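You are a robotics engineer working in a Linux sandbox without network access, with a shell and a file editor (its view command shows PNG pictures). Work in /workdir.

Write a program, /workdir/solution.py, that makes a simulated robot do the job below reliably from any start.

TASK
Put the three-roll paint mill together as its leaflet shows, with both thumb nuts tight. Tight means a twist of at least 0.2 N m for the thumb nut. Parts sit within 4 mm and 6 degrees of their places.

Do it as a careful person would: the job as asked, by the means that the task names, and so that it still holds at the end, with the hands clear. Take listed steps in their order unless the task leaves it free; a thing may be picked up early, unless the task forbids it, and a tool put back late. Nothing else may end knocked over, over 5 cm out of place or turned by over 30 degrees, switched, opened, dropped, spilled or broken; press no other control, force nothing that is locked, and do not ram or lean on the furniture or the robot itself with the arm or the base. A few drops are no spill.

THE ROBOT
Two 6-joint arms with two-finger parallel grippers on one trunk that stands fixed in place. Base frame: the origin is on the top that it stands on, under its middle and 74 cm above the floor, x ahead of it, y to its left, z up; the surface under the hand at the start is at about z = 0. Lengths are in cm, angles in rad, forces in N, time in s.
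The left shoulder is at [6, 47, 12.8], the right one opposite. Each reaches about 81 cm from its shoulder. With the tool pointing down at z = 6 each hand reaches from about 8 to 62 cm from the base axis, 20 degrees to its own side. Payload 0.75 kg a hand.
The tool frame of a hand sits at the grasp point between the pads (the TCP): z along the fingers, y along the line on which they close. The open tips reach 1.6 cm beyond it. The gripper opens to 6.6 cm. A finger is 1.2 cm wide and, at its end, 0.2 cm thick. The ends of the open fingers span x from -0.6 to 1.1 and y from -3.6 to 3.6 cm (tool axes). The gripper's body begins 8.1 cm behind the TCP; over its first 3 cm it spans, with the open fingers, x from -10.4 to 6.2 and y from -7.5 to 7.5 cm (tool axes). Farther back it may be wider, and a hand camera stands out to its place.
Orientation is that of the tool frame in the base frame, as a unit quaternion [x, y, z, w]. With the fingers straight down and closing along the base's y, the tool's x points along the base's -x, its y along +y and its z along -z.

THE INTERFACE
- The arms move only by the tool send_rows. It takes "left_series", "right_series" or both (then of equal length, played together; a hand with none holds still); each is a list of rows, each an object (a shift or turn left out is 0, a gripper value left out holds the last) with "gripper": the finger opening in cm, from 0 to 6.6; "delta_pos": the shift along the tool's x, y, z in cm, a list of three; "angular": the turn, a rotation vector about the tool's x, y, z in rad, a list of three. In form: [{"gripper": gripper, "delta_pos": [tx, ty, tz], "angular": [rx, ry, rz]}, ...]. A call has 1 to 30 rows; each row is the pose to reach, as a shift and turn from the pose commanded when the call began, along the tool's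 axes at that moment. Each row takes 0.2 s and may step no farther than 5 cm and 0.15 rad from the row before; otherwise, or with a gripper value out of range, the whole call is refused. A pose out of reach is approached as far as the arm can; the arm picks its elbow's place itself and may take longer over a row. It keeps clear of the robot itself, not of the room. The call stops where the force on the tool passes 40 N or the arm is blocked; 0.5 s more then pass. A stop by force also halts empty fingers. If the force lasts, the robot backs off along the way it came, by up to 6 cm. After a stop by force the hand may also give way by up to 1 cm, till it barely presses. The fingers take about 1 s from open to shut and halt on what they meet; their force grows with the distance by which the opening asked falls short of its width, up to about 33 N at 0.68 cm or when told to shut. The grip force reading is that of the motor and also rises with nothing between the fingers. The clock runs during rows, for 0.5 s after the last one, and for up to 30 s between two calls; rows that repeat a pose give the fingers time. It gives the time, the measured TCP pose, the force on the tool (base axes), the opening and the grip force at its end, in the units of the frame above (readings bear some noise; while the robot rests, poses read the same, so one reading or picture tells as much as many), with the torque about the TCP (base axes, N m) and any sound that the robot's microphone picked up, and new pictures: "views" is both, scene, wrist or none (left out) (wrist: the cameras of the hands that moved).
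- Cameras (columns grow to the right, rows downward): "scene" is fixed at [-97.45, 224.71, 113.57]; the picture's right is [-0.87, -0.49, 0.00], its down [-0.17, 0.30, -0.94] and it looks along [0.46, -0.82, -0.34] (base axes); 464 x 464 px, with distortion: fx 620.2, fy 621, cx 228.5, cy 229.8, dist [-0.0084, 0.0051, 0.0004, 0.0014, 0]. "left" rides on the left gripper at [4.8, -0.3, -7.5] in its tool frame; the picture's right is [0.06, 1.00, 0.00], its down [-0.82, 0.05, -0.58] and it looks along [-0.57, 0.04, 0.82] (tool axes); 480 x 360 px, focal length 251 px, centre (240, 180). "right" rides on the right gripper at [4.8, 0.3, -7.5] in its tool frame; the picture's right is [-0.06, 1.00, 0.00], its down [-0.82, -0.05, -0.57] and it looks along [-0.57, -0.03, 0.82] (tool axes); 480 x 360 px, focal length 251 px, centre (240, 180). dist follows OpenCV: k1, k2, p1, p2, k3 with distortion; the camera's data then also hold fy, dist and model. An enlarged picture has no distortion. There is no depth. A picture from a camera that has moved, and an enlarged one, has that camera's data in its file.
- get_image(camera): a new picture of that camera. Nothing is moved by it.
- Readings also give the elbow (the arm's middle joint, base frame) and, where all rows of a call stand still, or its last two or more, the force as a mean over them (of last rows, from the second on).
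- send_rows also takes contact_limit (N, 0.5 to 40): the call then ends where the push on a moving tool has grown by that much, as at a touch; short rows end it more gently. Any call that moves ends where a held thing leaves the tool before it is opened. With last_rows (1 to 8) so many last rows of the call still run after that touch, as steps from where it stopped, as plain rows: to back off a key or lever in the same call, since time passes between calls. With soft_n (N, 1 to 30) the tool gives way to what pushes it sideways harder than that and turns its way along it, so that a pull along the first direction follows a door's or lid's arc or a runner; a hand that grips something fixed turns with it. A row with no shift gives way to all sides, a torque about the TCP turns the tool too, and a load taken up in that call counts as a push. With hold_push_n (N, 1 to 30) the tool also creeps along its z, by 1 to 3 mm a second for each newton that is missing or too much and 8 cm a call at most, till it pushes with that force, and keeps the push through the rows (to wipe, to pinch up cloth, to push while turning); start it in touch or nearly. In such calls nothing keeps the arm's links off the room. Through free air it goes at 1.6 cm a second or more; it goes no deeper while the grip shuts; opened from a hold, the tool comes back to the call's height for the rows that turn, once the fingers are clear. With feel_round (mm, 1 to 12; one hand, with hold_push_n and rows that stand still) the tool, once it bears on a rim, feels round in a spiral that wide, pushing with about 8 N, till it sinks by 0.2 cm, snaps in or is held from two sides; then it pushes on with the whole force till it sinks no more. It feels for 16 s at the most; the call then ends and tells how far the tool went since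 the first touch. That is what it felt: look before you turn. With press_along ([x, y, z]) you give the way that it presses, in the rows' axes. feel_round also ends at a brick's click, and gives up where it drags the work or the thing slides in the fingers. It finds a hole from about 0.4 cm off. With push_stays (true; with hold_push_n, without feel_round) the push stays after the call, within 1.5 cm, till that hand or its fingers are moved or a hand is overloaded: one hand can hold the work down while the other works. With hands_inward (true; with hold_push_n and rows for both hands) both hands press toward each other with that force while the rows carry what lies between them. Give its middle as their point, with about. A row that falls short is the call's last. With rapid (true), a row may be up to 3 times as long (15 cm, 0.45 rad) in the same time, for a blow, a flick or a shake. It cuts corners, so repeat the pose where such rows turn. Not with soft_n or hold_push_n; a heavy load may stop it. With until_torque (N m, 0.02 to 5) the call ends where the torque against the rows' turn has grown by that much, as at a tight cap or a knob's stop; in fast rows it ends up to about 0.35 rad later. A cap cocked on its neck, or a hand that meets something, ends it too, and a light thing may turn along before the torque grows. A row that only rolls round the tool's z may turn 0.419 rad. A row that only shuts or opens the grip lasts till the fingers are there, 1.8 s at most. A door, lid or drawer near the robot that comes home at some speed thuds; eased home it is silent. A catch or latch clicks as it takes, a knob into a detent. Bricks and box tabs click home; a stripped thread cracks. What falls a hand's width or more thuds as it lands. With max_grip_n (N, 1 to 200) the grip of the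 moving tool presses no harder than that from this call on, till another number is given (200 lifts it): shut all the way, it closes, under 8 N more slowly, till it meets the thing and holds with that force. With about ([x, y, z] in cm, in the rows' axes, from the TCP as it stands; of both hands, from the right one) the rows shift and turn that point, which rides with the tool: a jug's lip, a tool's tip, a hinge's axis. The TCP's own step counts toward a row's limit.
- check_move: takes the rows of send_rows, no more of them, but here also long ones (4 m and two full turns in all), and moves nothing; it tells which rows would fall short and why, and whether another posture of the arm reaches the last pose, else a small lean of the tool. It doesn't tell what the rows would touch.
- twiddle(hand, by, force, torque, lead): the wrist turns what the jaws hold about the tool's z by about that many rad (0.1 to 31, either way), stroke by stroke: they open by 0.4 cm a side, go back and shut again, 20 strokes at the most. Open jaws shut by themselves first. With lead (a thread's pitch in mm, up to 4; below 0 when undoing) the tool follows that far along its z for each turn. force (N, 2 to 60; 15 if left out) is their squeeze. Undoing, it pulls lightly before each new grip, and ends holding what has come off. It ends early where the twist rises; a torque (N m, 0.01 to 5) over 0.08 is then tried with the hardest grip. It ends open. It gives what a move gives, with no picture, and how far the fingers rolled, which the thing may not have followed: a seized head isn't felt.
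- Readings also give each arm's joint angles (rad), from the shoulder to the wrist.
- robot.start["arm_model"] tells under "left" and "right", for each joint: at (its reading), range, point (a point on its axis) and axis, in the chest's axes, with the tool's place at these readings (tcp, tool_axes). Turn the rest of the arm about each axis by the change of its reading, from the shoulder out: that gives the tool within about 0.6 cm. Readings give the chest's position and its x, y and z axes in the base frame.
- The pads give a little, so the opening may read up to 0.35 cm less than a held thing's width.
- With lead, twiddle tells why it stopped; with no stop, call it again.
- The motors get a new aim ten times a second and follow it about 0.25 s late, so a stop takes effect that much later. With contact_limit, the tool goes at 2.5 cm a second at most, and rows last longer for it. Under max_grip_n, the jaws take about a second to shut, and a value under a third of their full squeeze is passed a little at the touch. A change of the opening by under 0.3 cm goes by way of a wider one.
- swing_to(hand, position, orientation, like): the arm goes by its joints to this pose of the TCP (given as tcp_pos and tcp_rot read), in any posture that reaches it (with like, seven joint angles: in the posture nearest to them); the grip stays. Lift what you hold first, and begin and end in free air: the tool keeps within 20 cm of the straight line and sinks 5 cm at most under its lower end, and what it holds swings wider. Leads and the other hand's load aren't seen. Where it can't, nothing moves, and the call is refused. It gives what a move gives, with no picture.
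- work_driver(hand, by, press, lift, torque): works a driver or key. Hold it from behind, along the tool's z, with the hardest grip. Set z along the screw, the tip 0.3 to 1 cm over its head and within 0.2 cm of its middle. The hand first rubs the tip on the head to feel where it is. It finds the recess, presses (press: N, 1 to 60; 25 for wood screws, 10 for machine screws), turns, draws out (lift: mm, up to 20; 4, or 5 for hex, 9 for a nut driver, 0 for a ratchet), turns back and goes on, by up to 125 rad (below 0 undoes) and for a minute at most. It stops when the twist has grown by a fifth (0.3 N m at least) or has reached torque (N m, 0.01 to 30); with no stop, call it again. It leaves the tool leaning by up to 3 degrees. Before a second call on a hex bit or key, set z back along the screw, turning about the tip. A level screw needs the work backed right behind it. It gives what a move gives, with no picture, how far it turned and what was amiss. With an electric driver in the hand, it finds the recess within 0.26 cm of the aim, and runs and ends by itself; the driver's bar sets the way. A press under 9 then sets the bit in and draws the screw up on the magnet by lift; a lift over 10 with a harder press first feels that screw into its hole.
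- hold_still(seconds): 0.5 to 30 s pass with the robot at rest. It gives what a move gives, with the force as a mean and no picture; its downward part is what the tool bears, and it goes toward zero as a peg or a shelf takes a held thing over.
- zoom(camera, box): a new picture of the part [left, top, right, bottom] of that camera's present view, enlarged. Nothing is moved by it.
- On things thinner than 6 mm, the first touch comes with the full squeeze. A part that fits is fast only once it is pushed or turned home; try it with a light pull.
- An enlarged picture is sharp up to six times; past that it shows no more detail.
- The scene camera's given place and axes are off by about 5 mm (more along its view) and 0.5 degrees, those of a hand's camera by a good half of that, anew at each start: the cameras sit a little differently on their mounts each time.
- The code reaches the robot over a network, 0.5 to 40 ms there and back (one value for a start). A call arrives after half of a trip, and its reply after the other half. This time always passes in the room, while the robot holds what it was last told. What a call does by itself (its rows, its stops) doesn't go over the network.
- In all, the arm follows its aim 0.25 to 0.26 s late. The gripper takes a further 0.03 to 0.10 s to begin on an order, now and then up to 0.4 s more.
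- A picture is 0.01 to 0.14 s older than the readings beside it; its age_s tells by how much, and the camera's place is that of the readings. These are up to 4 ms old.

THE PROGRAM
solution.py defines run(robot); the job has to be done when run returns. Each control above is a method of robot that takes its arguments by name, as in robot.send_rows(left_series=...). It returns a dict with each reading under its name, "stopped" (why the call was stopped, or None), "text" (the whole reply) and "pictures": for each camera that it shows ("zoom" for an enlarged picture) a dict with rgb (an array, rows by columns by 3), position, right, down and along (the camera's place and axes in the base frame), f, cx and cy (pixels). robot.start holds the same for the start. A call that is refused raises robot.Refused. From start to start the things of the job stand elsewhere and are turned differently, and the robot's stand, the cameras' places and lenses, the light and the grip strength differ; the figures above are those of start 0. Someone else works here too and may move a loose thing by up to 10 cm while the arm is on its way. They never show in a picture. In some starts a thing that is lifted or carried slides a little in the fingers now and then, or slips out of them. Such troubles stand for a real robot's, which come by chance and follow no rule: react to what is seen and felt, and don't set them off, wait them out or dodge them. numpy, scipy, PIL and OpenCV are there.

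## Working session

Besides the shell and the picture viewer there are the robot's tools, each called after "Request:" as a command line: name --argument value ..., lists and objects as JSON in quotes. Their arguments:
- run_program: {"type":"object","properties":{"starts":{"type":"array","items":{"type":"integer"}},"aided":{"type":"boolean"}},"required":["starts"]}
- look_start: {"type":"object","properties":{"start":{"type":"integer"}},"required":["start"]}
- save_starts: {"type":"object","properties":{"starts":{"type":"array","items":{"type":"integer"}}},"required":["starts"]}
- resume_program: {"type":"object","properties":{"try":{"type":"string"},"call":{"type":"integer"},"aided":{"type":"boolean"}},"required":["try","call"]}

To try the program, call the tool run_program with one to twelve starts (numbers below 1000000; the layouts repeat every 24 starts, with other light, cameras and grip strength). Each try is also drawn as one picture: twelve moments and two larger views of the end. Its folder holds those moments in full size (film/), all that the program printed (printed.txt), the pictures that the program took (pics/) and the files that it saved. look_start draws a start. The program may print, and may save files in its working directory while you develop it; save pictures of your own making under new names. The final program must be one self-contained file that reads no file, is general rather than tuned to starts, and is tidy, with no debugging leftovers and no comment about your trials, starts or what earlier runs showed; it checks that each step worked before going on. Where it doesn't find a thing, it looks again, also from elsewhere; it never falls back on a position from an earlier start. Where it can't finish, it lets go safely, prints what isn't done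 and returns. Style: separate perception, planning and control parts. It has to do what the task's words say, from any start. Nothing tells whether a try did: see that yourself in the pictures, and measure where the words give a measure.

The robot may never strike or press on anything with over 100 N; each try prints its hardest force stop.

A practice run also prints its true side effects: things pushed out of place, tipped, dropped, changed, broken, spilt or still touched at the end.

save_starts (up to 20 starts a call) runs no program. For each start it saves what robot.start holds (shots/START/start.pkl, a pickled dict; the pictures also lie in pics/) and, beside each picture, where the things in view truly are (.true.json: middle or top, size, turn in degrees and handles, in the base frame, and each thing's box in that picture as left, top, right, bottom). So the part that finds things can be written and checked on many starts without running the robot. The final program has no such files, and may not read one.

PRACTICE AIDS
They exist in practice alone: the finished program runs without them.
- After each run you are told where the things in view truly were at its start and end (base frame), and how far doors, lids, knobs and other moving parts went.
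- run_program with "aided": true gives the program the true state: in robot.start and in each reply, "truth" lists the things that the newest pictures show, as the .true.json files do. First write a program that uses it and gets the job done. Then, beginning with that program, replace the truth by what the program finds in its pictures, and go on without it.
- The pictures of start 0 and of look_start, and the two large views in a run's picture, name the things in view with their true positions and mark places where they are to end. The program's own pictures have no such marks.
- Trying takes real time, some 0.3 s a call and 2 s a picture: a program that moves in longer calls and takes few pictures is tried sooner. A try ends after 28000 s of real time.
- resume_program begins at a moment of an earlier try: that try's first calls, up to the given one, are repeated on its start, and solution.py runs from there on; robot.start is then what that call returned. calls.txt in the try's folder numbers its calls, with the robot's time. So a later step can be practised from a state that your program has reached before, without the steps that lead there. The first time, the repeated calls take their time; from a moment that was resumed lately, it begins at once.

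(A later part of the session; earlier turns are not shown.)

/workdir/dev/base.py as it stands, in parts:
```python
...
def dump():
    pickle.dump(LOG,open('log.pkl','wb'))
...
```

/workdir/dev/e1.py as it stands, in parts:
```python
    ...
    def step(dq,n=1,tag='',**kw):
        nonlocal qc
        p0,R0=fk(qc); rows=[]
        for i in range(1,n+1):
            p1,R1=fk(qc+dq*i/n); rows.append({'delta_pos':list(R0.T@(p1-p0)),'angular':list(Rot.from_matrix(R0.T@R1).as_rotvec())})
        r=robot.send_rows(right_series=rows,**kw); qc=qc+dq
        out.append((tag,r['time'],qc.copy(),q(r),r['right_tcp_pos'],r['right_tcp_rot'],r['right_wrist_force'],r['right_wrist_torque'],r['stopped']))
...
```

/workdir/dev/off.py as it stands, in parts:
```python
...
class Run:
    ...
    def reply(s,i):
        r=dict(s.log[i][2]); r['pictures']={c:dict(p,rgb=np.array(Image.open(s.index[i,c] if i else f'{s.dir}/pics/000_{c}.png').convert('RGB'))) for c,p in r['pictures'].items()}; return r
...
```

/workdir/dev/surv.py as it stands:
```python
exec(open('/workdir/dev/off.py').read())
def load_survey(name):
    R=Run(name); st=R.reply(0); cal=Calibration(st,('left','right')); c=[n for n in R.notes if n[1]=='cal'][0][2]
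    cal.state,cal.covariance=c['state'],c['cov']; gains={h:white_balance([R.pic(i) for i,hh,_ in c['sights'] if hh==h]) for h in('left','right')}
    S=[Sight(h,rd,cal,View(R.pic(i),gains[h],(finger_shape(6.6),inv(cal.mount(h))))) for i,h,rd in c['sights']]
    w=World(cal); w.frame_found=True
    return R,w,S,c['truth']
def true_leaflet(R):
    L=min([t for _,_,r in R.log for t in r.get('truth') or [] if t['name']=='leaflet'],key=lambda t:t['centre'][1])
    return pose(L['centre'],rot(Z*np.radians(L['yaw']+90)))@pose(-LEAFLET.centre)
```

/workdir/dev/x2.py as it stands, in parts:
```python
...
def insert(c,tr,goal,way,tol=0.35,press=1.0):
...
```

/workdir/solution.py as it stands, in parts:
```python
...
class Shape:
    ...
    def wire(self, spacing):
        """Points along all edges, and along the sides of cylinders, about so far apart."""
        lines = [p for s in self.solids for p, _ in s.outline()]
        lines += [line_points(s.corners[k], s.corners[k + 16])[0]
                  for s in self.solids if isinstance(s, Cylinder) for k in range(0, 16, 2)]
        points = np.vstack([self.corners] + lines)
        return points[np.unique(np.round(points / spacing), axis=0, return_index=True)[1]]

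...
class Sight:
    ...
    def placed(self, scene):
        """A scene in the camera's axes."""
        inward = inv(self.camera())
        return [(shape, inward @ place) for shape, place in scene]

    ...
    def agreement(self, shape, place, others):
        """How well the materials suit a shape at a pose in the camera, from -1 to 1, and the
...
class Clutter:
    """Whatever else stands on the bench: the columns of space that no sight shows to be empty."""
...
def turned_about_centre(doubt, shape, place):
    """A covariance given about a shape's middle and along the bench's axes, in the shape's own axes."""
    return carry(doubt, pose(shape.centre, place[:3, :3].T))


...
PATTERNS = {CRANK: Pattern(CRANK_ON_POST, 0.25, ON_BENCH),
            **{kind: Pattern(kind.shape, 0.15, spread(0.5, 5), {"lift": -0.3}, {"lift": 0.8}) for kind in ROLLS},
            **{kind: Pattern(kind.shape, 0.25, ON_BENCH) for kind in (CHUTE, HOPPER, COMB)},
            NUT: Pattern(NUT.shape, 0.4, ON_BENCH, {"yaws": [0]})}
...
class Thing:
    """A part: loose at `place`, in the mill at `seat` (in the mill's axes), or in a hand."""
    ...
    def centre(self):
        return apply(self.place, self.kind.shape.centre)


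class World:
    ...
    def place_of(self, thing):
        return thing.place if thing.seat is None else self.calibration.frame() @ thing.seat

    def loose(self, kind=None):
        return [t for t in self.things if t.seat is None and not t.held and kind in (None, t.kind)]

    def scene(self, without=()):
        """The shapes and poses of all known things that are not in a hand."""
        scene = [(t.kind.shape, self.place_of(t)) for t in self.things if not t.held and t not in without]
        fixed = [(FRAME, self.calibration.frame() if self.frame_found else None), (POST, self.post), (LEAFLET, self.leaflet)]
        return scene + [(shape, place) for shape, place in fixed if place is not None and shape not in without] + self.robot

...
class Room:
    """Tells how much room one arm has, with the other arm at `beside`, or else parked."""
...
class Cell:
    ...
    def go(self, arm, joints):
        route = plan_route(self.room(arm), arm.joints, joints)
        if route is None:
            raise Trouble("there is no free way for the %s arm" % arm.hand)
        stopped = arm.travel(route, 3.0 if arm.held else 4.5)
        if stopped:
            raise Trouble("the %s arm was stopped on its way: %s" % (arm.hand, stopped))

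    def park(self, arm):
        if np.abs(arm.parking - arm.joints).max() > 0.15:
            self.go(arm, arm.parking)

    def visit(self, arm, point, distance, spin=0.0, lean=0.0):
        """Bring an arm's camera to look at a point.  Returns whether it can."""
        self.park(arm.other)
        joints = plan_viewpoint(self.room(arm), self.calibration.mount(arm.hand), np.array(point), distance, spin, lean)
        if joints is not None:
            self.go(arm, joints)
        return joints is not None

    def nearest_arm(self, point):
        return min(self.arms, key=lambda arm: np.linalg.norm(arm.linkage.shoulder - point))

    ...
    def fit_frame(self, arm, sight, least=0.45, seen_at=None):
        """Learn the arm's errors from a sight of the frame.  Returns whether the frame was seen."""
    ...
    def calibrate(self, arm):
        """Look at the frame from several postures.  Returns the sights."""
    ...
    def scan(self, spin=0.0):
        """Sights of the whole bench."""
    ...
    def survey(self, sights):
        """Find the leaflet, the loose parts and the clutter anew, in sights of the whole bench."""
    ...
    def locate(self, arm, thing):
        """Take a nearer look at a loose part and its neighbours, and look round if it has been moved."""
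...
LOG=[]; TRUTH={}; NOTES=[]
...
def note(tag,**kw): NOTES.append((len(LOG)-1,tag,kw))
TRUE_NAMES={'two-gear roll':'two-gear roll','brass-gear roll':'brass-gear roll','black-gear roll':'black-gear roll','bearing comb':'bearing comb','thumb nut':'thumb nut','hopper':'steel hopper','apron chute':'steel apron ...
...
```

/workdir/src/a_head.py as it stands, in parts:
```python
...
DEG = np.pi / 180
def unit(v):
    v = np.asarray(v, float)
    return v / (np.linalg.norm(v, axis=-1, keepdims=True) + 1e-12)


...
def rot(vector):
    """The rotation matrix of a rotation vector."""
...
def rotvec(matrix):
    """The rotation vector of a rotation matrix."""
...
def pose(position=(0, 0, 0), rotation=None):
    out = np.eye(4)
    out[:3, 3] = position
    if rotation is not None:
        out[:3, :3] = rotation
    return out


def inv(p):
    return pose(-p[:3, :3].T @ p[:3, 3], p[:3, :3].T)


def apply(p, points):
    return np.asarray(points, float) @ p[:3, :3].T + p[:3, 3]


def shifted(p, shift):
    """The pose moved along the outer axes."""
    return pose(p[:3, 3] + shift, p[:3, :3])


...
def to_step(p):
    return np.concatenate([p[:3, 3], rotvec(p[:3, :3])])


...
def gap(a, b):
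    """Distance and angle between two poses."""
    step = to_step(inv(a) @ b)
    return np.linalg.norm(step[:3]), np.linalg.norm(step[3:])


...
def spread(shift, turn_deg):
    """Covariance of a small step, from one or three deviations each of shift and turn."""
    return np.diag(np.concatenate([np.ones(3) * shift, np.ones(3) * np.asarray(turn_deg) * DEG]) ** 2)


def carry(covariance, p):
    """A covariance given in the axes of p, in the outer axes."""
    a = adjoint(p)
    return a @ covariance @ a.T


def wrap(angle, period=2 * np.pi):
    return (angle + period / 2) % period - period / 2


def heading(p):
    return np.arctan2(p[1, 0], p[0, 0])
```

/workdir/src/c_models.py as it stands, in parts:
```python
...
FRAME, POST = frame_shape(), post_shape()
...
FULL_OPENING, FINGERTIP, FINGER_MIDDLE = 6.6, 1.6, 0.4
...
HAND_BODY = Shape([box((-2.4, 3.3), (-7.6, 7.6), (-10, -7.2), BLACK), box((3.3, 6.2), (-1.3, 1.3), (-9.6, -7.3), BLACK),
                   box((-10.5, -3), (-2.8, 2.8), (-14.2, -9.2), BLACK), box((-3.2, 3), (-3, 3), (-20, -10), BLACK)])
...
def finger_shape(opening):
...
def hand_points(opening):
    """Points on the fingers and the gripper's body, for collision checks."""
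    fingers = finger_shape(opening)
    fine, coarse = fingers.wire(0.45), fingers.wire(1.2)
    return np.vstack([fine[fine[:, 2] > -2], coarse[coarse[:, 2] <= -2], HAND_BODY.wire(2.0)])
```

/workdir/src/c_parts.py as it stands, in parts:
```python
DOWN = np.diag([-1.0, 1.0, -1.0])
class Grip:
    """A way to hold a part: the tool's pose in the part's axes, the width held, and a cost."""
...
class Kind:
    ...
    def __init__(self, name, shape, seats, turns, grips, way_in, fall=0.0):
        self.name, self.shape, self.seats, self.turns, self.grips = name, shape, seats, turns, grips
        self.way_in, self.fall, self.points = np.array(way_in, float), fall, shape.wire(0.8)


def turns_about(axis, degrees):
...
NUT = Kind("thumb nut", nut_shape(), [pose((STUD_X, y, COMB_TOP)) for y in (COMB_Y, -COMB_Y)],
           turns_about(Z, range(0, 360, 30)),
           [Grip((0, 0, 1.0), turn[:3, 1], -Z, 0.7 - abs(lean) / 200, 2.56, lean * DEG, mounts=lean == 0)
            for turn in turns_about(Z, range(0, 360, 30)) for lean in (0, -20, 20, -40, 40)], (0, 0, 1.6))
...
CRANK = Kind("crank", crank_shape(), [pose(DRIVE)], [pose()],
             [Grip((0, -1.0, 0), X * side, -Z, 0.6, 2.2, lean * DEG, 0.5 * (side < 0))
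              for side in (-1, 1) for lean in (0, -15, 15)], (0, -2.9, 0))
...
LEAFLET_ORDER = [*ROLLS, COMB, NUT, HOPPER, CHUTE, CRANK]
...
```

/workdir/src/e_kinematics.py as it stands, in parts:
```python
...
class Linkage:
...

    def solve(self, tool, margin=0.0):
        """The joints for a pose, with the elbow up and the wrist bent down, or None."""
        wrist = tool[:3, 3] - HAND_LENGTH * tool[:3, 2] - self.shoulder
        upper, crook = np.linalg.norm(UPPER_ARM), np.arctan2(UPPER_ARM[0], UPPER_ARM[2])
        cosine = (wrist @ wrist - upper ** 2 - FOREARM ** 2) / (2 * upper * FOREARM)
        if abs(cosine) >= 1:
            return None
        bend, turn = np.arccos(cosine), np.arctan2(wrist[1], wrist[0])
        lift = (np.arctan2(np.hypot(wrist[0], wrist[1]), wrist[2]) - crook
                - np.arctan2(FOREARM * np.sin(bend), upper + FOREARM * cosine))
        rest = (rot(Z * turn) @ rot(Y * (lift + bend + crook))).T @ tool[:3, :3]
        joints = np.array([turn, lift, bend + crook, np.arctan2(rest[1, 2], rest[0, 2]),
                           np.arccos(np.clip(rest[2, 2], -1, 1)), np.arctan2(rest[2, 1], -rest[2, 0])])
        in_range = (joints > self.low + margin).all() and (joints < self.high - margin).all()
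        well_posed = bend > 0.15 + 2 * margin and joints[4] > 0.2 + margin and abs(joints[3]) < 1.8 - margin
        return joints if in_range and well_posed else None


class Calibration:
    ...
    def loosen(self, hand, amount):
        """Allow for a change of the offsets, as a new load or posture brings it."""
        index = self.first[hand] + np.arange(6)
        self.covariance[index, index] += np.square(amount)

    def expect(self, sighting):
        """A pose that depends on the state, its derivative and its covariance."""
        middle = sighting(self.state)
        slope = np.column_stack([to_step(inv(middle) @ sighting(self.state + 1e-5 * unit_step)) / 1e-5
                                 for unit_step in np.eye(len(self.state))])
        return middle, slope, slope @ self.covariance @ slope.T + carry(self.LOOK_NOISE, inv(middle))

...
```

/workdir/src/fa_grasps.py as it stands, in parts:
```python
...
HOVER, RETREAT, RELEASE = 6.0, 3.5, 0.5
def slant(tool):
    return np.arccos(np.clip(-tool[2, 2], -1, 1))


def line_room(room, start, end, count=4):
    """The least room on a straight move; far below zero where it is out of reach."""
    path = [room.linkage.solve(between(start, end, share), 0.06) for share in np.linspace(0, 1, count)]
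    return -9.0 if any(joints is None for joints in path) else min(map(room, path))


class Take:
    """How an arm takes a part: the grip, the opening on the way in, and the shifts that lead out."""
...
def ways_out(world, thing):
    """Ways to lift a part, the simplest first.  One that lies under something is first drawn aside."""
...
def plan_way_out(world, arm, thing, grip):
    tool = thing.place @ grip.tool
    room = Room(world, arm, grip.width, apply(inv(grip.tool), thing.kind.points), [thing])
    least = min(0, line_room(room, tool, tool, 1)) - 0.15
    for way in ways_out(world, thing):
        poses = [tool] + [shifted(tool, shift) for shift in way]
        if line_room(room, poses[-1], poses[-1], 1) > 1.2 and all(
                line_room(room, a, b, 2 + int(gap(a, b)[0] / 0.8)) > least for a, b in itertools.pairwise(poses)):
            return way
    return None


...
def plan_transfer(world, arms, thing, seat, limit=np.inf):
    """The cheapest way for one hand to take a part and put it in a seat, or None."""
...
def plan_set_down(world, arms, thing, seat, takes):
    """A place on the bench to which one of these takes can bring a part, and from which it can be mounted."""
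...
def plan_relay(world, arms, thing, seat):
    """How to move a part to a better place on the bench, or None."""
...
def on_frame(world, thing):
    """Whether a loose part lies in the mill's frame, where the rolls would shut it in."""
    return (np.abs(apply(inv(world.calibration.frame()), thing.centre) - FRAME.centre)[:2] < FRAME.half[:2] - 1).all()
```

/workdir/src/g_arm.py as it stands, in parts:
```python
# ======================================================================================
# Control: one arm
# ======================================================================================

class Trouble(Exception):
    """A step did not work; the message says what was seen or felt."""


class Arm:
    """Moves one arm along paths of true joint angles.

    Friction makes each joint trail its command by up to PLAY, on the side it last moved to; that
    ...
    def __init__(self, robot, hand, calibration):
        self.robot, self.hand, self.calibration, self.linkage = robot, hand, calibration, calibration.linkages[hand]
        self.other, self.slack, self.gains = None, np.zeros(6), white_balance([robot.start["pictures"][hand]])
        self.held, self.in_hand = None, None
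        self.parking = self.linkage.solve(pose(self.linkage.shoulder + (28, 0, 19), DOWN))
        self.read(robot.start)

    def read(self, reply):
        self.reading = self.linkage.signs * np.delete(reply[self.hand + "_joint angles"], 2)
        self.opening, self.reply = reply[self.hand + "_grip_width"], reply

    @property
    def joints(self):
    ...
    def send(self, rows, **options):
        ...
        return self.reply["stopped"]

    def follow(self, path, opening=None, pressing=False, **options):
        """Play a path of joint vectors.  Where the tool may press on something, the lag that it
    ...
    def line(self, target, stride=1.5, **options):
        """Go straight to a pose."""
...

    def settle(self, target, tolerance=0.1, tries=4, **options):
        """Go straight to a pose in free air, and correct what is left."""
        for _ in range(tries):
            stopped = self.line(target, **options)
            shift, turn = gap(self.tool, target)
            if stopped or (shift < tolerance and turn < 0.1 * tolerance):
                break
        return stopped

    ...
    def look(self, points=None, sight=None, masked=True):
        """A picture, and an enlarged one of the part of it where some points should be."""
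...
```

```bash
cd /workdir
python3 - <<'E'
p='src/c_models.py'; s=open(p).read()
s=s.replace('''    """Points on the fingers and the gripper's body, for collision checks."""
    fingers = finger_shape(opening)
    fine, coarse = fingers.wire(0.45), fingers.wire(1.2)
    return np.vstack([fine[fine[:, 2] > -2], coarse[coarse[:, 2] <= -2], HAND_BODY.wire(2.0)])''','''    """Points on the fingers and the gripper's body, for collision checks.  The fingers' shape is
    generous, for masking them in pictures; they are a tenth slimmer."""
    fingers = finger_shape(opening)
    fine, coarse = fingers.wire(0.45), fingers.wire(1.2)
    points = np.vstack([fine[fine[:, 2] > -2], coarse[coarse[:, 2] <= -2]])
    points[:, 1] = 0.9 * points[:, 1] + 0.05 * opening * np.sign(points[:, 1])
    return np.vstack([points, HAND_BODY.wire(2.0)])''')
open(p,'w').write(s)
p='src/fa_grasps.py'; s=open(p).read()
s=s.replace('''    for way in ways_out(world, thing):
        poses = [tool] + [shifted(tool, shift) for shift in way]
        if line_room(room, poses[-1], poses[-1], 1) > 1.2 and all(''','''    for clear, way in itertools.product((1.2, 0.4), ways_out(world, thing)):
        poses = [tool] + [shifted(tool, shift) for shift in way]
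        if line_room(room, poses[-1], poses[-1], 1) > clear and all(''')
open(p,'w').write(s)
E
cat > src/i_hands.py <<'E'
# ======================================================================================
# Control: taking parts and putting them in place
# ======================================================================================

NUDGES = [(0, 0), (0, 0.22), (0, -0.22), (0.22, 0), (-0.22, 0), (0, 0.42), (0, -0.42), (0.2, 0.2), (-0.2, -0.2)]


class Handler(Cell):
    """Takes, carries and puts one part at a time, and checks each of these steps."""

    def joints_at(self, arm, *tools):
        """The joints for the first of these poses that is in reach and has room."""
        room = self.room(arm)
        for tool in tools:
            joints = arm.linkage.solve(tool, 0.03)
            if joints is not None and room(joints) > -0.3:
                return joints
        raise Trouble("the %s hand has no room there" % arm.hand)

    def measure(self, arm, thing, doubt):
        """Fit a part near its place in a close look.  Returns the fit, with its pose on the bench."""
        shape, place = thing.kind.shape, self.world.place_of(thing)
        sight = arm.look(apply(place, shape.corners))
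        camera, _, camera_doubt = self.calibration.expect(sight.camera)
        guess, others = inv(camera) @ place, sight.placed(self.world.scene([thing]))
        doubt = turned_about_centre(doubt, shape, place) + carry(camera_doubt, inv(guess))
        fit = seek_shape(shape, guess, doubt, sight.views, others)
        fit.agreement = sight.agreement(shape, fit.place, others)[0]
        fit.place = camera @ fit.place
        return fit

    def follow_part(self, arm, thing, doubt):
        """Correct a loose part's place from the hand that is on its way to it."""
        fit = self.measure(arm, thing, doubt)
        if fit.score < 0.3 or fit.agreement < -0.1:
            raise Trouble("the %s does not show where it was" % thing.kind.name)
        thing.place = fit.place

    def check_hold(self, arm):
        """Make sure that the part is still between the fingers."""
        if abs(arm.opening - arm.width + 0.1) > min(0.45, 0.4 * arm.width):
            thing = arm.held
            thing.place = arm.tool @ arm.in_hand
            raise Trouble("the fingers read %.1f cm, which is not the %s" % (arm.opening, thing.kind.name))

    def fit_held(self, arm, doubt):
        """See how the part lies in the hand.  doubt is given at the fingertips, in the tool's axes."""
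        self.check_hold(arm)
        sight, mount = arm.look(), self.calibration.mount(arm.hand)
        doubt = carry(doubt, inv(arm.in_hand) @ pose((FINGER_MIDDLE, 0, 1)))
        fit = seek_shape(arm.held.kind.shape, inv(mount) @ arm.in_hand, doubt, sight.views, sight.placed(self.world.scene()))
        if fit.score > 0.3:
            arm.in_hand = mount @ fit.place
        return sight

    def take(self, thing, take):
        arm, grip = take.arm, take.grip
        self.park(arm.other)

        def tool(back=0.0):
            return thing.place @ grip.tool @ pose(-Z * back)

        self.go(arm, self.joints_at(arm, tool(HOVER), tool(RETREAT)))
        self.follow_part(arm, thing, PATTERNS[thing.kind].doubt)
        arm.settle(tool(RETREAT), 0.2)
        self.follow_part(arm, thing, PATTERNS[thing.kind].doubt / 4)
        arm.settle(tool(RETREAT), 0.2, opening=take.opening)
        for back in (1.8, 0):
            stopped = arm.settle(tool(back), 0.15, 3, stride=0.6)
            if stopped or gap(arm.tool, tool(back))[0] > 0.5:
                raise Trouble("the fingers met something on their way to the %s" % thing.kind.name)
        arm.grip(0)
        arm.held, arm.width, thing.held = thing, grip.width, True
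        arm.in_hand = shifted(inv(grip.tool), (inv(arm.tool) @ tool())[:3, 3] * (1, 0, 1))
        self.check_hold(arm)
        start = arm.tool
        for shift in take.way_out:
            arm.line(shifted(start, shift), stride=0.8)
        self.calibration.loosen(arm.hand, 0.3 * DEG)
        self.fit_held(arm, spread((0.2, 0.07, 0.2), (1.5, 4, 1.5)))

    def let_go(self, arm):
        """Open the fingers a little, draw them back, and open them fully."""
        thing = arm.held
        thing.place, thing.held, arm.held = arm.tool @ arm.in_hand, False, None
        arm.grip(min(FULL_OPENING, arm.width + RELEASE))
        self.calibration.loosen(arm.hand, 0.3 * DEG)
        self.withdraw(arm)

    def withdraw(self, arm):
        """Back an empty hand out along its fingers, till it has room to open."""
        room = Room(self.world, arm, FULL_OPENING, beside=arm.other.joints)
        for _ in range(6):
            back = arm.tool @ pose(-2 * Z)
            if room(arm.joints) > 2.0 or arm.linkage.solve(back, 0.02) is None:
                break
            arm.line(back)
        if room(arm.joints) < 0.3:
            self.park(arm)
        arm.grip(FULL_OPENING)

    def set_down(self, arm, place):
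        """Put the held part on the bench."""
        def tool(height):
            return shifted(place, height * Z) @ inv(arm.in_hand)

        self.go(arm, self.joints_at(arm, tool(5), tool(3)))
        self.fit_held(arm, SLIDE)
        arm.settle(tool(1.5), 0.3)
        arm.line(tool(-0.7), stride=0.3, pressing=True)
        self.let_go(arm)

    def bring(self, arm, seat):
        """Carry the held part to the start of its way in, and see where the frame is from there."""
        way = self.calibration.frame()[:3, :3] @ arm.held.kind.way_in
        sideways = way * (1, 1, 0) / 2

        def tool(shift):
            return shifted(self.calibration.frame() @ seat @ inv(arm.in_hand), way + shift)

        self.go(arm, self.joints_at(arm, *(tool(sideways + height * Z) for height in (8, 6, 4, 2, 0.5))))
        for _ in range(2):
            self.fit_frame(arm, self.fit_held(arm, SLIDE), 0.3)
            arm.settle(tool(sideways), 0.2)

    def press(self, arm, aim, way, depth):
        """Move along -way till `depth` past the aim, or till the part is held up."""
        height = (arm.tool - aim)[:3, 3] @ way
        while height > -depth and (arm.tool - aim)[:3, 3] @ way - height < 1.4:
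            height = max(height - 1.2, -depth)
            if arm.line(shifted(aim, height * way), stride=0.4, pressing=True):
                break

    def misfit(self, kind, place, seat):
        """How far a part is from a seat: along its way in, across it, and by what angle."""
        local = inv(self.calibration.frame()) @ place
        shift, way = apply(local, kind.shape.centre) - apply(seat, kind.shape.centre), unit(kind.way_in)
        turn = rotvec((inv(seat) @ local)[:3, :3])
        return shift @ way, np.linalg.norm(np.cross(shift, way)), np.linalg.norm(turn * kind.matters)

    def push_home(self, arm, seat, short):
        """Push the held part to its seat, a little to one side or another where it is held up."""
        kind = arm.held.kind
        for nudge in NUDGES:
            frame = self.calibration.frame()
            way = frame[:3, :3] @ kind.way_in
            aside = frame[:3, :3] @ (nudge[0] * X + nudge[1] * np.cross(unit(kind.way_in), X))
            aim = shifted(frame @ seat @ inv(arm.in_hand), aside)
            arm.settle(shifted(aim, way), 0.12)
            self.press(arm, shifted(aim, short * unit(way)), unit(way), 0.6 if short > 0.35 else 1.0)
            self.fit_held(arm, SLIDE / 4)
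            left, across, angle = self.misfit(kind, arm.tool @ arm.in_hand, seat)
            if left < short + (0.75 if short > 0.35 else 0.35) and across < 0.5 and angle < 6 * DEG:
                return
            arm.line(shifted(aim, way), stride=0.8)
            self.fit_frame(arm, self.fit_held(arm, SLIDE / 4), 0.3)
        raise Trouble("the %s does not go into its place" % kind.name)

    def check_seated(self, arm, thing):
        """Look at a part that was let go in its seat; if it is not there, it counts as loose again."""
        seat = thing.seat
        for spin in (0, 1.3, -1.3):
            if self.visit(arm, apply(self.calibration.frame(), seat[:3, 3]), 20, spin):
                self.fit_frame(arm, arm.look(), 0.3)
                fit = self.measure(arm, thing, spread(0.3, 3))
                left, across, angle = self.misfit(thing.kind, fit.place, seat)
                if fit.score > 0.3:
                    if abs(left) < 0.35 and across < 0.4 and angle < 5 * DEG:
                        return
                    thing.place = fit.place
        thing.seat = None
        raise Trouble("the %s does not sit in its place" % thing.kind.name)

    def seat(self, arm, transfer):
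        thing = arm.held
        self.bring(arm, transfer.seat)
        if thing.kind is NUT:
            self.screw_on(arm, transfer.seat)
        else:
            self.push_home(arm, transfer.seat, transfer.short)
        thing.seat = transfer.seat
        self.let_go(arm)
        self.check_seated(arm, thing)

    def stroke(self, arm, hold, height, roll, **options):
        """Turn the hand about a point of it, which stays at a height over the stud, to a wrist angle."""
        path, angles = [], np.linspace(arm.joints[5], roll, 2 + int(abs(roll - arm.joints[5]) / 0.12))
        for angle in angles[1:] if len(angles) > 2 else angles:
            path.append(plan_twist(arm.linkage, shifted(self.stud, height * Z), hold, angle))
        return arm.follow(path, **options)

    def screw_on(self, arm, seat):
        """Start the held nut on its stud, run it down stroke by stroke, and tighten it."""
        frame = self.calibration.frame()
        for nudge in NUDGES:
            self.stud = shifted(frame @ pose(seat[:3, 3]), frame[:3, :3] @ (*nudge, 0))
            hold = inv(arm.in_hand)
            self.stroke(arm, hold, 2.2, -SWING)
            self.fit_frame(arm, self.fit_held(arm, SLIDE / 4), 0.3)
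            frame, hold = self.calibration.frame(), inv(arm.in_hand)
            self.stud = shifted(frame @ pose(seat[:3, 3]), frame[:3, :3] @ (*nudge, 0))
            arm.settle(arm.linkage.tool(plan_twist(arm.linkage, shifted(self.stud, 1.4 * Z), hold, -SWING)), 0.1)
            self.stroke(arm, hold, 0.8, -SWING, pressing=True)
            self.stroke(arm, hold, 0.2, -SWING, pressing=True)
            self.stroke(arm, hold, 0.4, SWING, pressing=True)
            low = arm.tool[2, 3]
            arm.line(shifted(arm.tool, 0.9 * Z), pressing=True)
            self.check_hold(arm)
            if arm.tool[2, 3] - low < 0.35:
                break
        else:
            raise Trouble("the thumb nut does not take on its stud")
        arm.line(shifted(arm.tool, (low - arm.tool[2, 3]) * Z))
        self.stud, hold = frame @ pose(seat[:3, 3]), pose(rotation=DOWN) @ pose((-FINGER_MIDDLE, 0, -FINGERTIP))
        for _ in range(12):
            arm.grip(3.8)
            self.stroke(arm, hold, 0.7, -SWING)
            arm.grip(0)
            self.check_hold(arm)
            stopped = self.stroke(arm, hold, 0.65, SWING - 0.4, until_torque=0.3)
            if (stopped or arm.twist > 0.22) and self.tightness(arm) > TIGHT:
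                return
        raise Trouble("the thumb nut does not get tight")

    def tightness(self, arm):
        """The twist that the nut bears when the hand turns on by a little, less the wrist's friction."""
        twists = []
        for _ in range(3):
            arm.send([{"angular": [0, 0, 0.05]}] * 3)
            twists.append(arm.twist)
        arm.send([{"angular": [0, 0, -0.05]}] * 3)
        return sorted(twists)[1] - WRIST_FRICTION


SLIDE = spread((0.25, 0.05, 0.25), (1, 4, 1))
SWING, TIGHT, WRIST_FRICTION = 2.62, 0.22, 0.07
E
cat >> src/fa_grasps.py <<'E'


def plan_twist(linkage, axis, hold, roll):
    """The joints that have the tool at `hold` in these axes, turned about their z till the wrist has this roll."""
    angle = 0.0
    for _ in range(3):
        joints = linkage.solve(axis @ pose(rotation=rot(Z * angle)) @ hold, roll_free=True)
        if joints is None:
            raise Trouble("the stud is out of the arm's reach")
        angle += joints[5] - roll
    return joints
E
cat > src/j_job.py <<'E'
# ======================================================================================
# Control: the leaflet's steps
# ======================================================================================


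class Job(Handler):
    ATTEMPTS = 6

    def prepare(self):
        sights = self.calibrate(self.right) + self.calibrate(self.left)
        self.survey(sights + self.scan())

    def pick_part(self, kind, seat):
        """The loose part of a kind that lies handiest; if none is known, the bench is searched again."""
        for spin in (1.2, -1.2, 0):
            if self.world.loose(kind):
                goal = (self.calibration.frame() @ seat)[:3, 3]
                return min(self.world.loose(kind), key=lambda thing: np.linalg.norm(thing.centre - goal))
            self.survey(self.scan(spin))
        raise Trouble("no %s is to be seen" % kind.name)

    def relay(self, thing, seat):
        """Move a loose part to a better place on the bench."""
        transfer = plan_relay(self.world, self.arms, thing, seat)
        if transfer is None:
            raise Trouble("no hand can get at the %s" % thing.kind.name)
        self.take(thing, transfer.take)
        self.set_down(transfer.take.arm, transfer.place)

    def clear_frame(self):
        for thing in self.world.loose():
            if on_frame(self.world, thing):
                self.locate(self.nearest_arm(thing.centre), thing)
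                self.relay(thing, thing.kind.seats[0])

    def mount(self, kind, seat):
        """Bring a part of a kind to a seat."""
        thing = self.pick_part(kind, seat)
        for _ in range(3):
            self.locate(self.nearest_arm(thing.centre), thing)
            transfer = plan_transfer(self.world, self.arms, thing, seat)
            if transfer:
                self.take(thing, transfer.take)
                self.seat(transfer.take.arm, transfer)
                return
            self.relay(thing, seat)
        raise Trouble("no hand can bring the %s to its place" % kind.name)

    def recover(self):
        """After a trouble: put down what is held, and free the hands."""
        for arm in self.arms:
            thing = arm.held
            if thing:
                try:
                    self.check_hold(arm)
                except Trouble:
                    self.let_go(arm)
                    continue
                grip = Grip(Z, Y, Z, 0, arm.width)
                grip.tool = inv(arm.in_hand)
                arm.line(shifted(arm.tool, 3 * Z))
                transfer = plan_set_down(self.world, self.arms, thing, thing.kind.seats[0], [Take(arm, grip, 0, [], 0)])
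                if transfer is None:
                    raise Trouble("there is no place to put the %s down" % thing.kind.name)
                self.set_down(arm, transfer.place)
            else:
                self.withdraw(arm)

    def persist(self, step, *arguments):
        for attempt in range(1, self.ATTEMPTS + 1):
            try:
                return step(*arguments)
            except Trouble as trouble:
                print("Trouble:", trouble)
                self.recover()
                if attempt == self.ATTEMPTS:
                    raise

    def assemble(self):
        self.prepare()
        self.persist(self.clear_frame)
        for kind in LEAFLET_ORDER:
            for seat in kind.seats:
                self.persist(self.mount, kind, seat)
                print("In place:", kind.name)
        for arm in self.arms:
            self.park(arm)


def run(robot):
    Job(robot).assemble()
E
python3 - <<'E'
p='/workdir/src/e_kinematics.py'; s=open(p).read()
s=s.replace("def solve(self, tool, margin=0.0):","def solve(self, tool, margin=0.0, roll_free=False):")
s=s.replace("in_range = (joints > self.low + margin).all() and (joints < self.high - margin).all()","in_range = ((joints > self.low + margin) & (joints < self.high - margin))[:6 - roll_free].all()")
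open(p,'w').write(s)
p='/workdir/src/g_arm.py'; s=open(p).read()
s=s.replace('''class Trouble(Exception):
    """A step did not work; the message says what was seen or felt."""


''','')
s=s.replace("self.held, self.in_hand = None, None","self.held, self.in_hand, self.width = None, None, 0.0")
s=s.replace('''        self.opening, self.reply = reply[self.hand + "_grip_width"], reply
''','''        self.opening, self.reply = reply[self.hand + "_grip_width"], reply
        self.twist = reply[self.hand + "_wrist_torque"][2]
''')
s=s.replace("def settle(self, target, tolerance=0.1, tries=4,","def settle(self, target, tolerance, tries=4,")
open(p,'w').write(s)
p='/workdir/src/a_head.py'; s=open(p).read()
s=s.replace('''# ======================================================================================
# Geometry''','''
class Trouble(Exception):
    """A step did not work; the message says what was seen or felt."""


# ======================================================================================
# Geometry''')
open(p,'w').write(s)
p='/workdir/src/c_parts.py'; s=open(p).read()
s=s.replace('''        self.way_in, self.fall, self.points = np.array(way_in, float), fall, shape.wire(0.8)
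''','''        self.way_in, self.fall, self.points = np.array(way_in, float), fall, shape.wire(0.8)
        self.matters = 1 - np.abs(unit(rotvec(turns[1][:3, :3]))) if len(turns) > 2 else np.ones(3)
''')
open(p,'w').write(s)
E
cat > dev/trace.py <<'E'
import sys
def _t(name,near=None):
    L=[t for t in LOG[-1][2].get('truth') or [] if t['name']==TRUE_NAMES[name]]
    if near is not None: L.sort(key=lambda t:np.linalg.norm(np.array(t['centre'])-near))
    return ('%s y%d t%d'%(L[0]['centre'],L[0]['yaw'],L[0]['tilt']) if L else '-')
def _call(): return len(LOG)-1+BASE[0]
BASE=[0]; OUT=open('trace.txt','w',buffering=1)
def say(*a): print('%d'%_call(),*a,file=OUT)
_print=print
def print(*a,**k):
    if 'file' not in k:
        say('>>>',*a)
        if not str(a[0]).startswith('In place'): _print(_call(),*a,**k)
    else: _print(*a,**k)
def wrap_method(cls,name,after=None,before=None):
    f=getattr(cls,name)
    def g(self,*a,**k):
        b=before(self,*a,**k) if before else None
        r=f(self,*a,**k)
        if after: after(self,r,b,*a,**k)
        return r
    setattr(cls,name,g)
def yawof(k,p): return wrap(heading(p)-(np.pi/2 if k is not CRANK else -np.pi/2))/DEG
LAST=[None]
_seek=seek_shape
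def seek_shape(shape,guess,cov,views,others=(),**kw):
    f=_seek(shape,guess,cov,views,others,**kw); LAST[0]=(shape,guess,f,others,f.place.copy()); return f
def lastfit(tag):
    shape,guess,f,others,pl=LAST[0]; d=to_step(inv(guess@pose(shape.centre))@pl@pose(shape.centre))
    names={k.shape:k.name for k in LEAFLET_ORDER}; names.update({FRAME:'frame',POST:'post'})
    note('fit',tag2=tag,shape=names.get(shape),guess=guess,place=pl,others=[(names[s],p) for s,p in others if s in names],**VIEW[0])
    return 's%.2f n%d d%s %s'%(f.score,f.count,d[:3],np.degrees(d[3:]).round(1))
VIEW=[None]
def _looked(arm,s,b,*a,**k):
    s.call=len(LOG)-len(s.views); VIEW[0]=dict(call=s.call,nviews=len(s.views),gains=arm.gains,opening=arm.opening,mount=arm.calibration.mount(arm.hand),camera=s.camera())
wrap_method(Arm,'look',_looked)
wrap_method(Arm,'send',lambda arm,r,b,*a,**k: r and say('   STOP',r[:110],arm.reply[arm.hand+'_wrist_force']))
wrap_method(Cell,'fit_frame',lambda c,r,b,arm,s,least=0.45,seen_at=None: least<0.4 and say('   frame',r,lastfit('frame')))
wrap_method(Cell,'survey',lambda c,r,b,*a: say('SURVEY',[(t.kind.name[:5],t.centre.round().tolist()) for t in c.world.loose()],c.calibration.state[:3]))
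def _refind(c,r,b,th,sights,reach):
    if reach==16 or not r or gap(b,th.place)[0]>1.5: say('  refind' if reach==16 else '  neighbour',th.kind.name,r,'m%.2f'%MERIT[0],th.centre,'y%d'%yawof(th.kind,th.place),'moved %.1f'%gap(b,th.place)[0],'true',_t(th.kind.name,th.centre))
MERIT=[0]
wrap_method(Pattern,'search',lambda p,r,b,*a,**k: MERIT.__setitem__(0,r.merit if r else 0))
wrap_method(Cell,'refind',_refind,lambda c,th,*a: th.place.copy())
wrap_method(Handler,'measure',lambda c,f,b,arm,th,d: say('   measure',lastfit('measure'),'a%.2f'%f.agreement,apply(f.place,th.kind.shape.centre),'y%d'%yawof(th.kind,f.place),'true',_t(th.kind.name,apply(f.place,th.kind.shape.centre))))
def _held(c,r,b,arm,d):
    k=arm.held.kind; p=arm.tool@arm.in_hand; e=apply(p,k.shape.centre); say('   held',lastfit('held'),'w',arm.opening,e,'y%d'%yawof(k,p),'true',_t(k.name,e))
wrap_method(Handler,'fit_held',_held)
wrap_method(Handler,'take',None,lambda c,th,t: say('TAKE',th.kind.name,t.arm.hand,'slant %d'%(slant(th.place@t.grip.tool)/DEG),'at',apply(t.grip.tool,(0.4,0,1.6)),'open',t.opening,'cost %.1f'%t.cost,'out',np.array(t.way_out).round(1).tolist()))
wrap_method(Handler,'seat',None,lambda c,arm,tr: say(' SEAT short %.1f'%tr.short))
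wrap_method(Handler,'set_down',None,lambda c,arm,p: say(' SET DOWN',p[:3,3]))
wrap_method(Handler,'misfit',lambda c,r,b,*a: say('   misfit left %.2f across %.2f angle %.1f'%(r[0],r[1],r[2]/DEG)))
wrap_method(Handler,'press',lambda c,r,b,arm,aim,*a: say('  pressed',(arm.tool-aim)[:3,3],arm.reply[arm.hand+'_wrist_force']))
wrap_method(Handler,'stroke',lambda c,r,b,arm,hold,h,roll,**k: (k or h<0.5) and say('   stroke h%.1f'%h,'q6 %.2f'%arm.joints[5],(arm.tool@inv(hold)-c.stud)[:3,3],'w',arm.opening,'T',arm.twist,arm.reply[arm.hand+'_wrist_force']))
wrap_method(Handler,'tightness',lambda c,r,b,arm: say('  tightness %.2f'%r))
def _ck(c,kind,seat=None):
    n=sum(t.seat is not None for t in c.world.things); w=c.world
    if any(a.held for a in c.arms) or (n,kind) in DONE: return
    DONE.add((n,kind))
    pickle.dump(dict(start=START[0],state=c.calibration.state,cov=c.calibration.covariance,post=w.post,leaf=w.leaflet,clutter=w.clutter.__dict__,
        things=[(t.kind.name,t.place,t.seat) for t in w.things],arms=[(a.slack,a.reply,a.gains) for a in c.arms],call=_call()),open(f'ck{n}{"" if kind else "c"}.pkl','wb'))
    say('CHECKPOINT',n,'call',_call())
DONE=set(); START=[None]
wrap_method(Job,'mount',None,_ck); wrap_method(Job,'clear_frame',None,lambda c:_ck(c,None))
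def restore(robot,path):
    d=pickle.load(open('/workdir/runs/'+path+'.pkl','rb')); robot.start=START[0]=d['start']; c=Job(robot); BASE[0]=d['call']; w=c.world
    c.calibration.state,c.calibration.covariance=d['state'],d['cov']; w.post=d['post']; w.frame_found=True; w.leaflet=d['leaf']; w.clutter=Clutter.__new__(Clutter); w.clutter.__dict__=d['clutter']
    for n,p,s in d['things']:
        t=Thing([k for k in LEAFLET_ORDER if k.name==n][0],p); t.seat=s; w.things.append(t)
    for a,(sl,rep,g) in zip(c.arms,d['arms']): a.slack=sl; a.read(rep); a.gains=g
    return c
_run=run
@recorded
def run(robot):
    START[0]=robot.start; _run(robot)
E
python3 dev/build.py rec trace; python3 -m pyflakes solution.py 2>/dev/null | head; cd /tmp && python3 -c "
import sys; sys.path.insert(0,'/workdir'); import solution"; cd /workdir; (python3 dev/plan_all.py 4 16 5 9)
```

```text
4 l14/21!0.5c0.3 r4/14s1.0 NONE:black-gear roll[53.  7.] r0/0 r0/0 r0/0!0.4 r0/0!0.5 NONE:hopper[47. -9.] r0/29 r0/0!0.7 2s
16 l15/14!0.3c0.5 r15/14s1.0!0.3w l0/29s0.3!0.3c0.5 r0/0 RELAY:bearil14/14!0.3w[12.  0.] r0/0 r0/0!0.4 r0/0!0.5 r1/0 r0/29 r0/0!0.7 2s
5 l0/14!0.5c0.4 r4/0s1.6 l15/29s0.3!0.7 r0/0 r0/0 r0/0!0.4 r0/0!0.5 r0/0 r0/29!0.3w r0/0!0.7 3s
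9 l15/14!0.8c0.3 r2/14s1.0!0.4 l14/14s1.0!0.2 r0/0 r0/0 l0/0!0.5 r0/0!0.4 r1/0 r0/29 r0/0!0.7 4s
```

Request:
run_program --starts '[1]' --aided true

```text
start 1: the program ran to its end; ended at 1562 s after 1319 calls; force stops 0; side effects: none; picture: runs/027_start1/film.png
truly, at the start (base frame, cm): two-gear roll middle [34.9, 17.5, 3.4], turned -90.0 degrees; brass-gear roll middle [19.3, 17.3, 2.3], turned -128.0 degrees; black-gear roll middle [42.1, 17.8, 3.4], turned -90.0 degrees; bearing comb middle [20.3, -22.7, 1.9], turned 158.0 degrees; bearing comb middle [16.7, 4.8, 1.9], turned 65.0 degrees; steel hopper middle [35.7, -43.5, 2.0], turned 171.0 degrees; steel apron chute middle [53.7, -36.2, 0.9], turned 120.0 degrees; roll mill crank middle [33.4, -34.0, 5.1], turned 90.0 degrees; thumb nut middle [22.0, -37.4, 0.8], turned 43.0 degrees; thumb nut middle [17.1, -6.7, 0.8], turned -86.0 degrees; leaflet middle [57.7, -3.4, 13.3], turned -88.0 degrees; piston middle [32.4, 32.5, 4.1], turned -90.0 degrees; palm knob middle [23.9, 34.0, 1.2], turned 90.0 degrees; steel barrel middle [33.4, 40.5, 3.1], turned -90.0 degrees; brass screw cap middle [24.4, 41.0, 0.8], turned 90.0 degrees
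truly, at the end (base frame, cm): two-gear roll middle [33.4, -3.9, 7.3], turned -90.0 degrees; brass-gear roll middle [37.5, -4.7, 7.3], turned -90.0 degrees; black-gear roll middle [29.3, -3.3, 7.3], turned -90.0 degrees; bearing comb middle [33.4, 1.7, 9.8], turned -90.0 degrees; bearing comb middle [10.5, -4.1, 1.9], turned -29.0 degrees; steel hopper middle [35.7, -43.5, 2.0], turned 171.0 degrees; steel apron chute middle [53.7, -36.2, 0.9], turned 120.0 degrees; roll mill crank middle [33.4, -34.0, 5.1], turned 90.0 degrees; thumb nut middle [17.1, -6.7, 0.8], turned -86.0 degrees; steel barrel middle [33.4, 40.5, 3.1], turned -90.0 degrees; brass screw cap middle [24.4, 41.0, 0.8], turned 90.0 degrees; piston middle [32.4, 32.5, 4.1], turned -90.0 degrees; palm knob middle [23.9, 34.0, 1.2], turned 90.0 degrees; leaflet middle [59.7, 53.0, 13.3], turned -90.0 degrees; brass nozzle middle [23.9, 69.2, 2.9], turned -90.0 degrees; tube socket middle [40.9, 72.0, 2.1], turned -90.0 degrees
145 Trouble: the left hand has no room there
333 Trouble: the black-gear roll does not go into its place
361 Trouble: the black-gear roll does not show where it was
520 Trouble: the bearing comb does not go into its place
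719 Trouble: the bearing comb does not go into its place
832 Trouble: the bearing comb does not go into its place
956 Trouble: the bearing comb does not go into its place
1073 Trouble: the bearing comb does not go into its place
1187 Trouble: the bearing comb does not go into its place
1308 Trouble: the bearing comb does not go into its place
1319                        ~~~~^^^^^^^
  File "solution.py", line 2012, in run
    Job(robot).assemble()
    ~~~~~~~~~~~~~~~~~~~^^
  File "solution.py", line 2005, in assemble
    self.persist(self.mount, kind, seat)
    ~~~~~~~~~~~~^^^^^^^^^^^^^^^^^^^^^^^^
  File "solution.py", line 1993, in persist
    return step(*arguments)
  File "solution.py", line 2069, in g
    r=f(self,*a,**k)
  File "solution.py", line 1965, in mount
    self.seat(transfer.take.arm, transfer)
    ~~~~~~~~~^^^^^^^^^^^^^^^^^^^^^^^^^^^^^
  File "solution.py", line 2069, in g
    r=f(self,*a,**k)
  File "solution.py", line 1863, in seat
    self.push_home(arm, transfer.seat, transfer.short)
    ~~~~~~~~~~~~~~^^^^^^^^^^^^^^^^^^^^^^^^^^^^^^^^^^^^
  File "solution.py", line 1840, in push_home
    raise Trouble("the %s does not go into its place" % kind.name)
<run_path>.Trouble: the bearing comb does not go into its place

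1319 cpu 60
```

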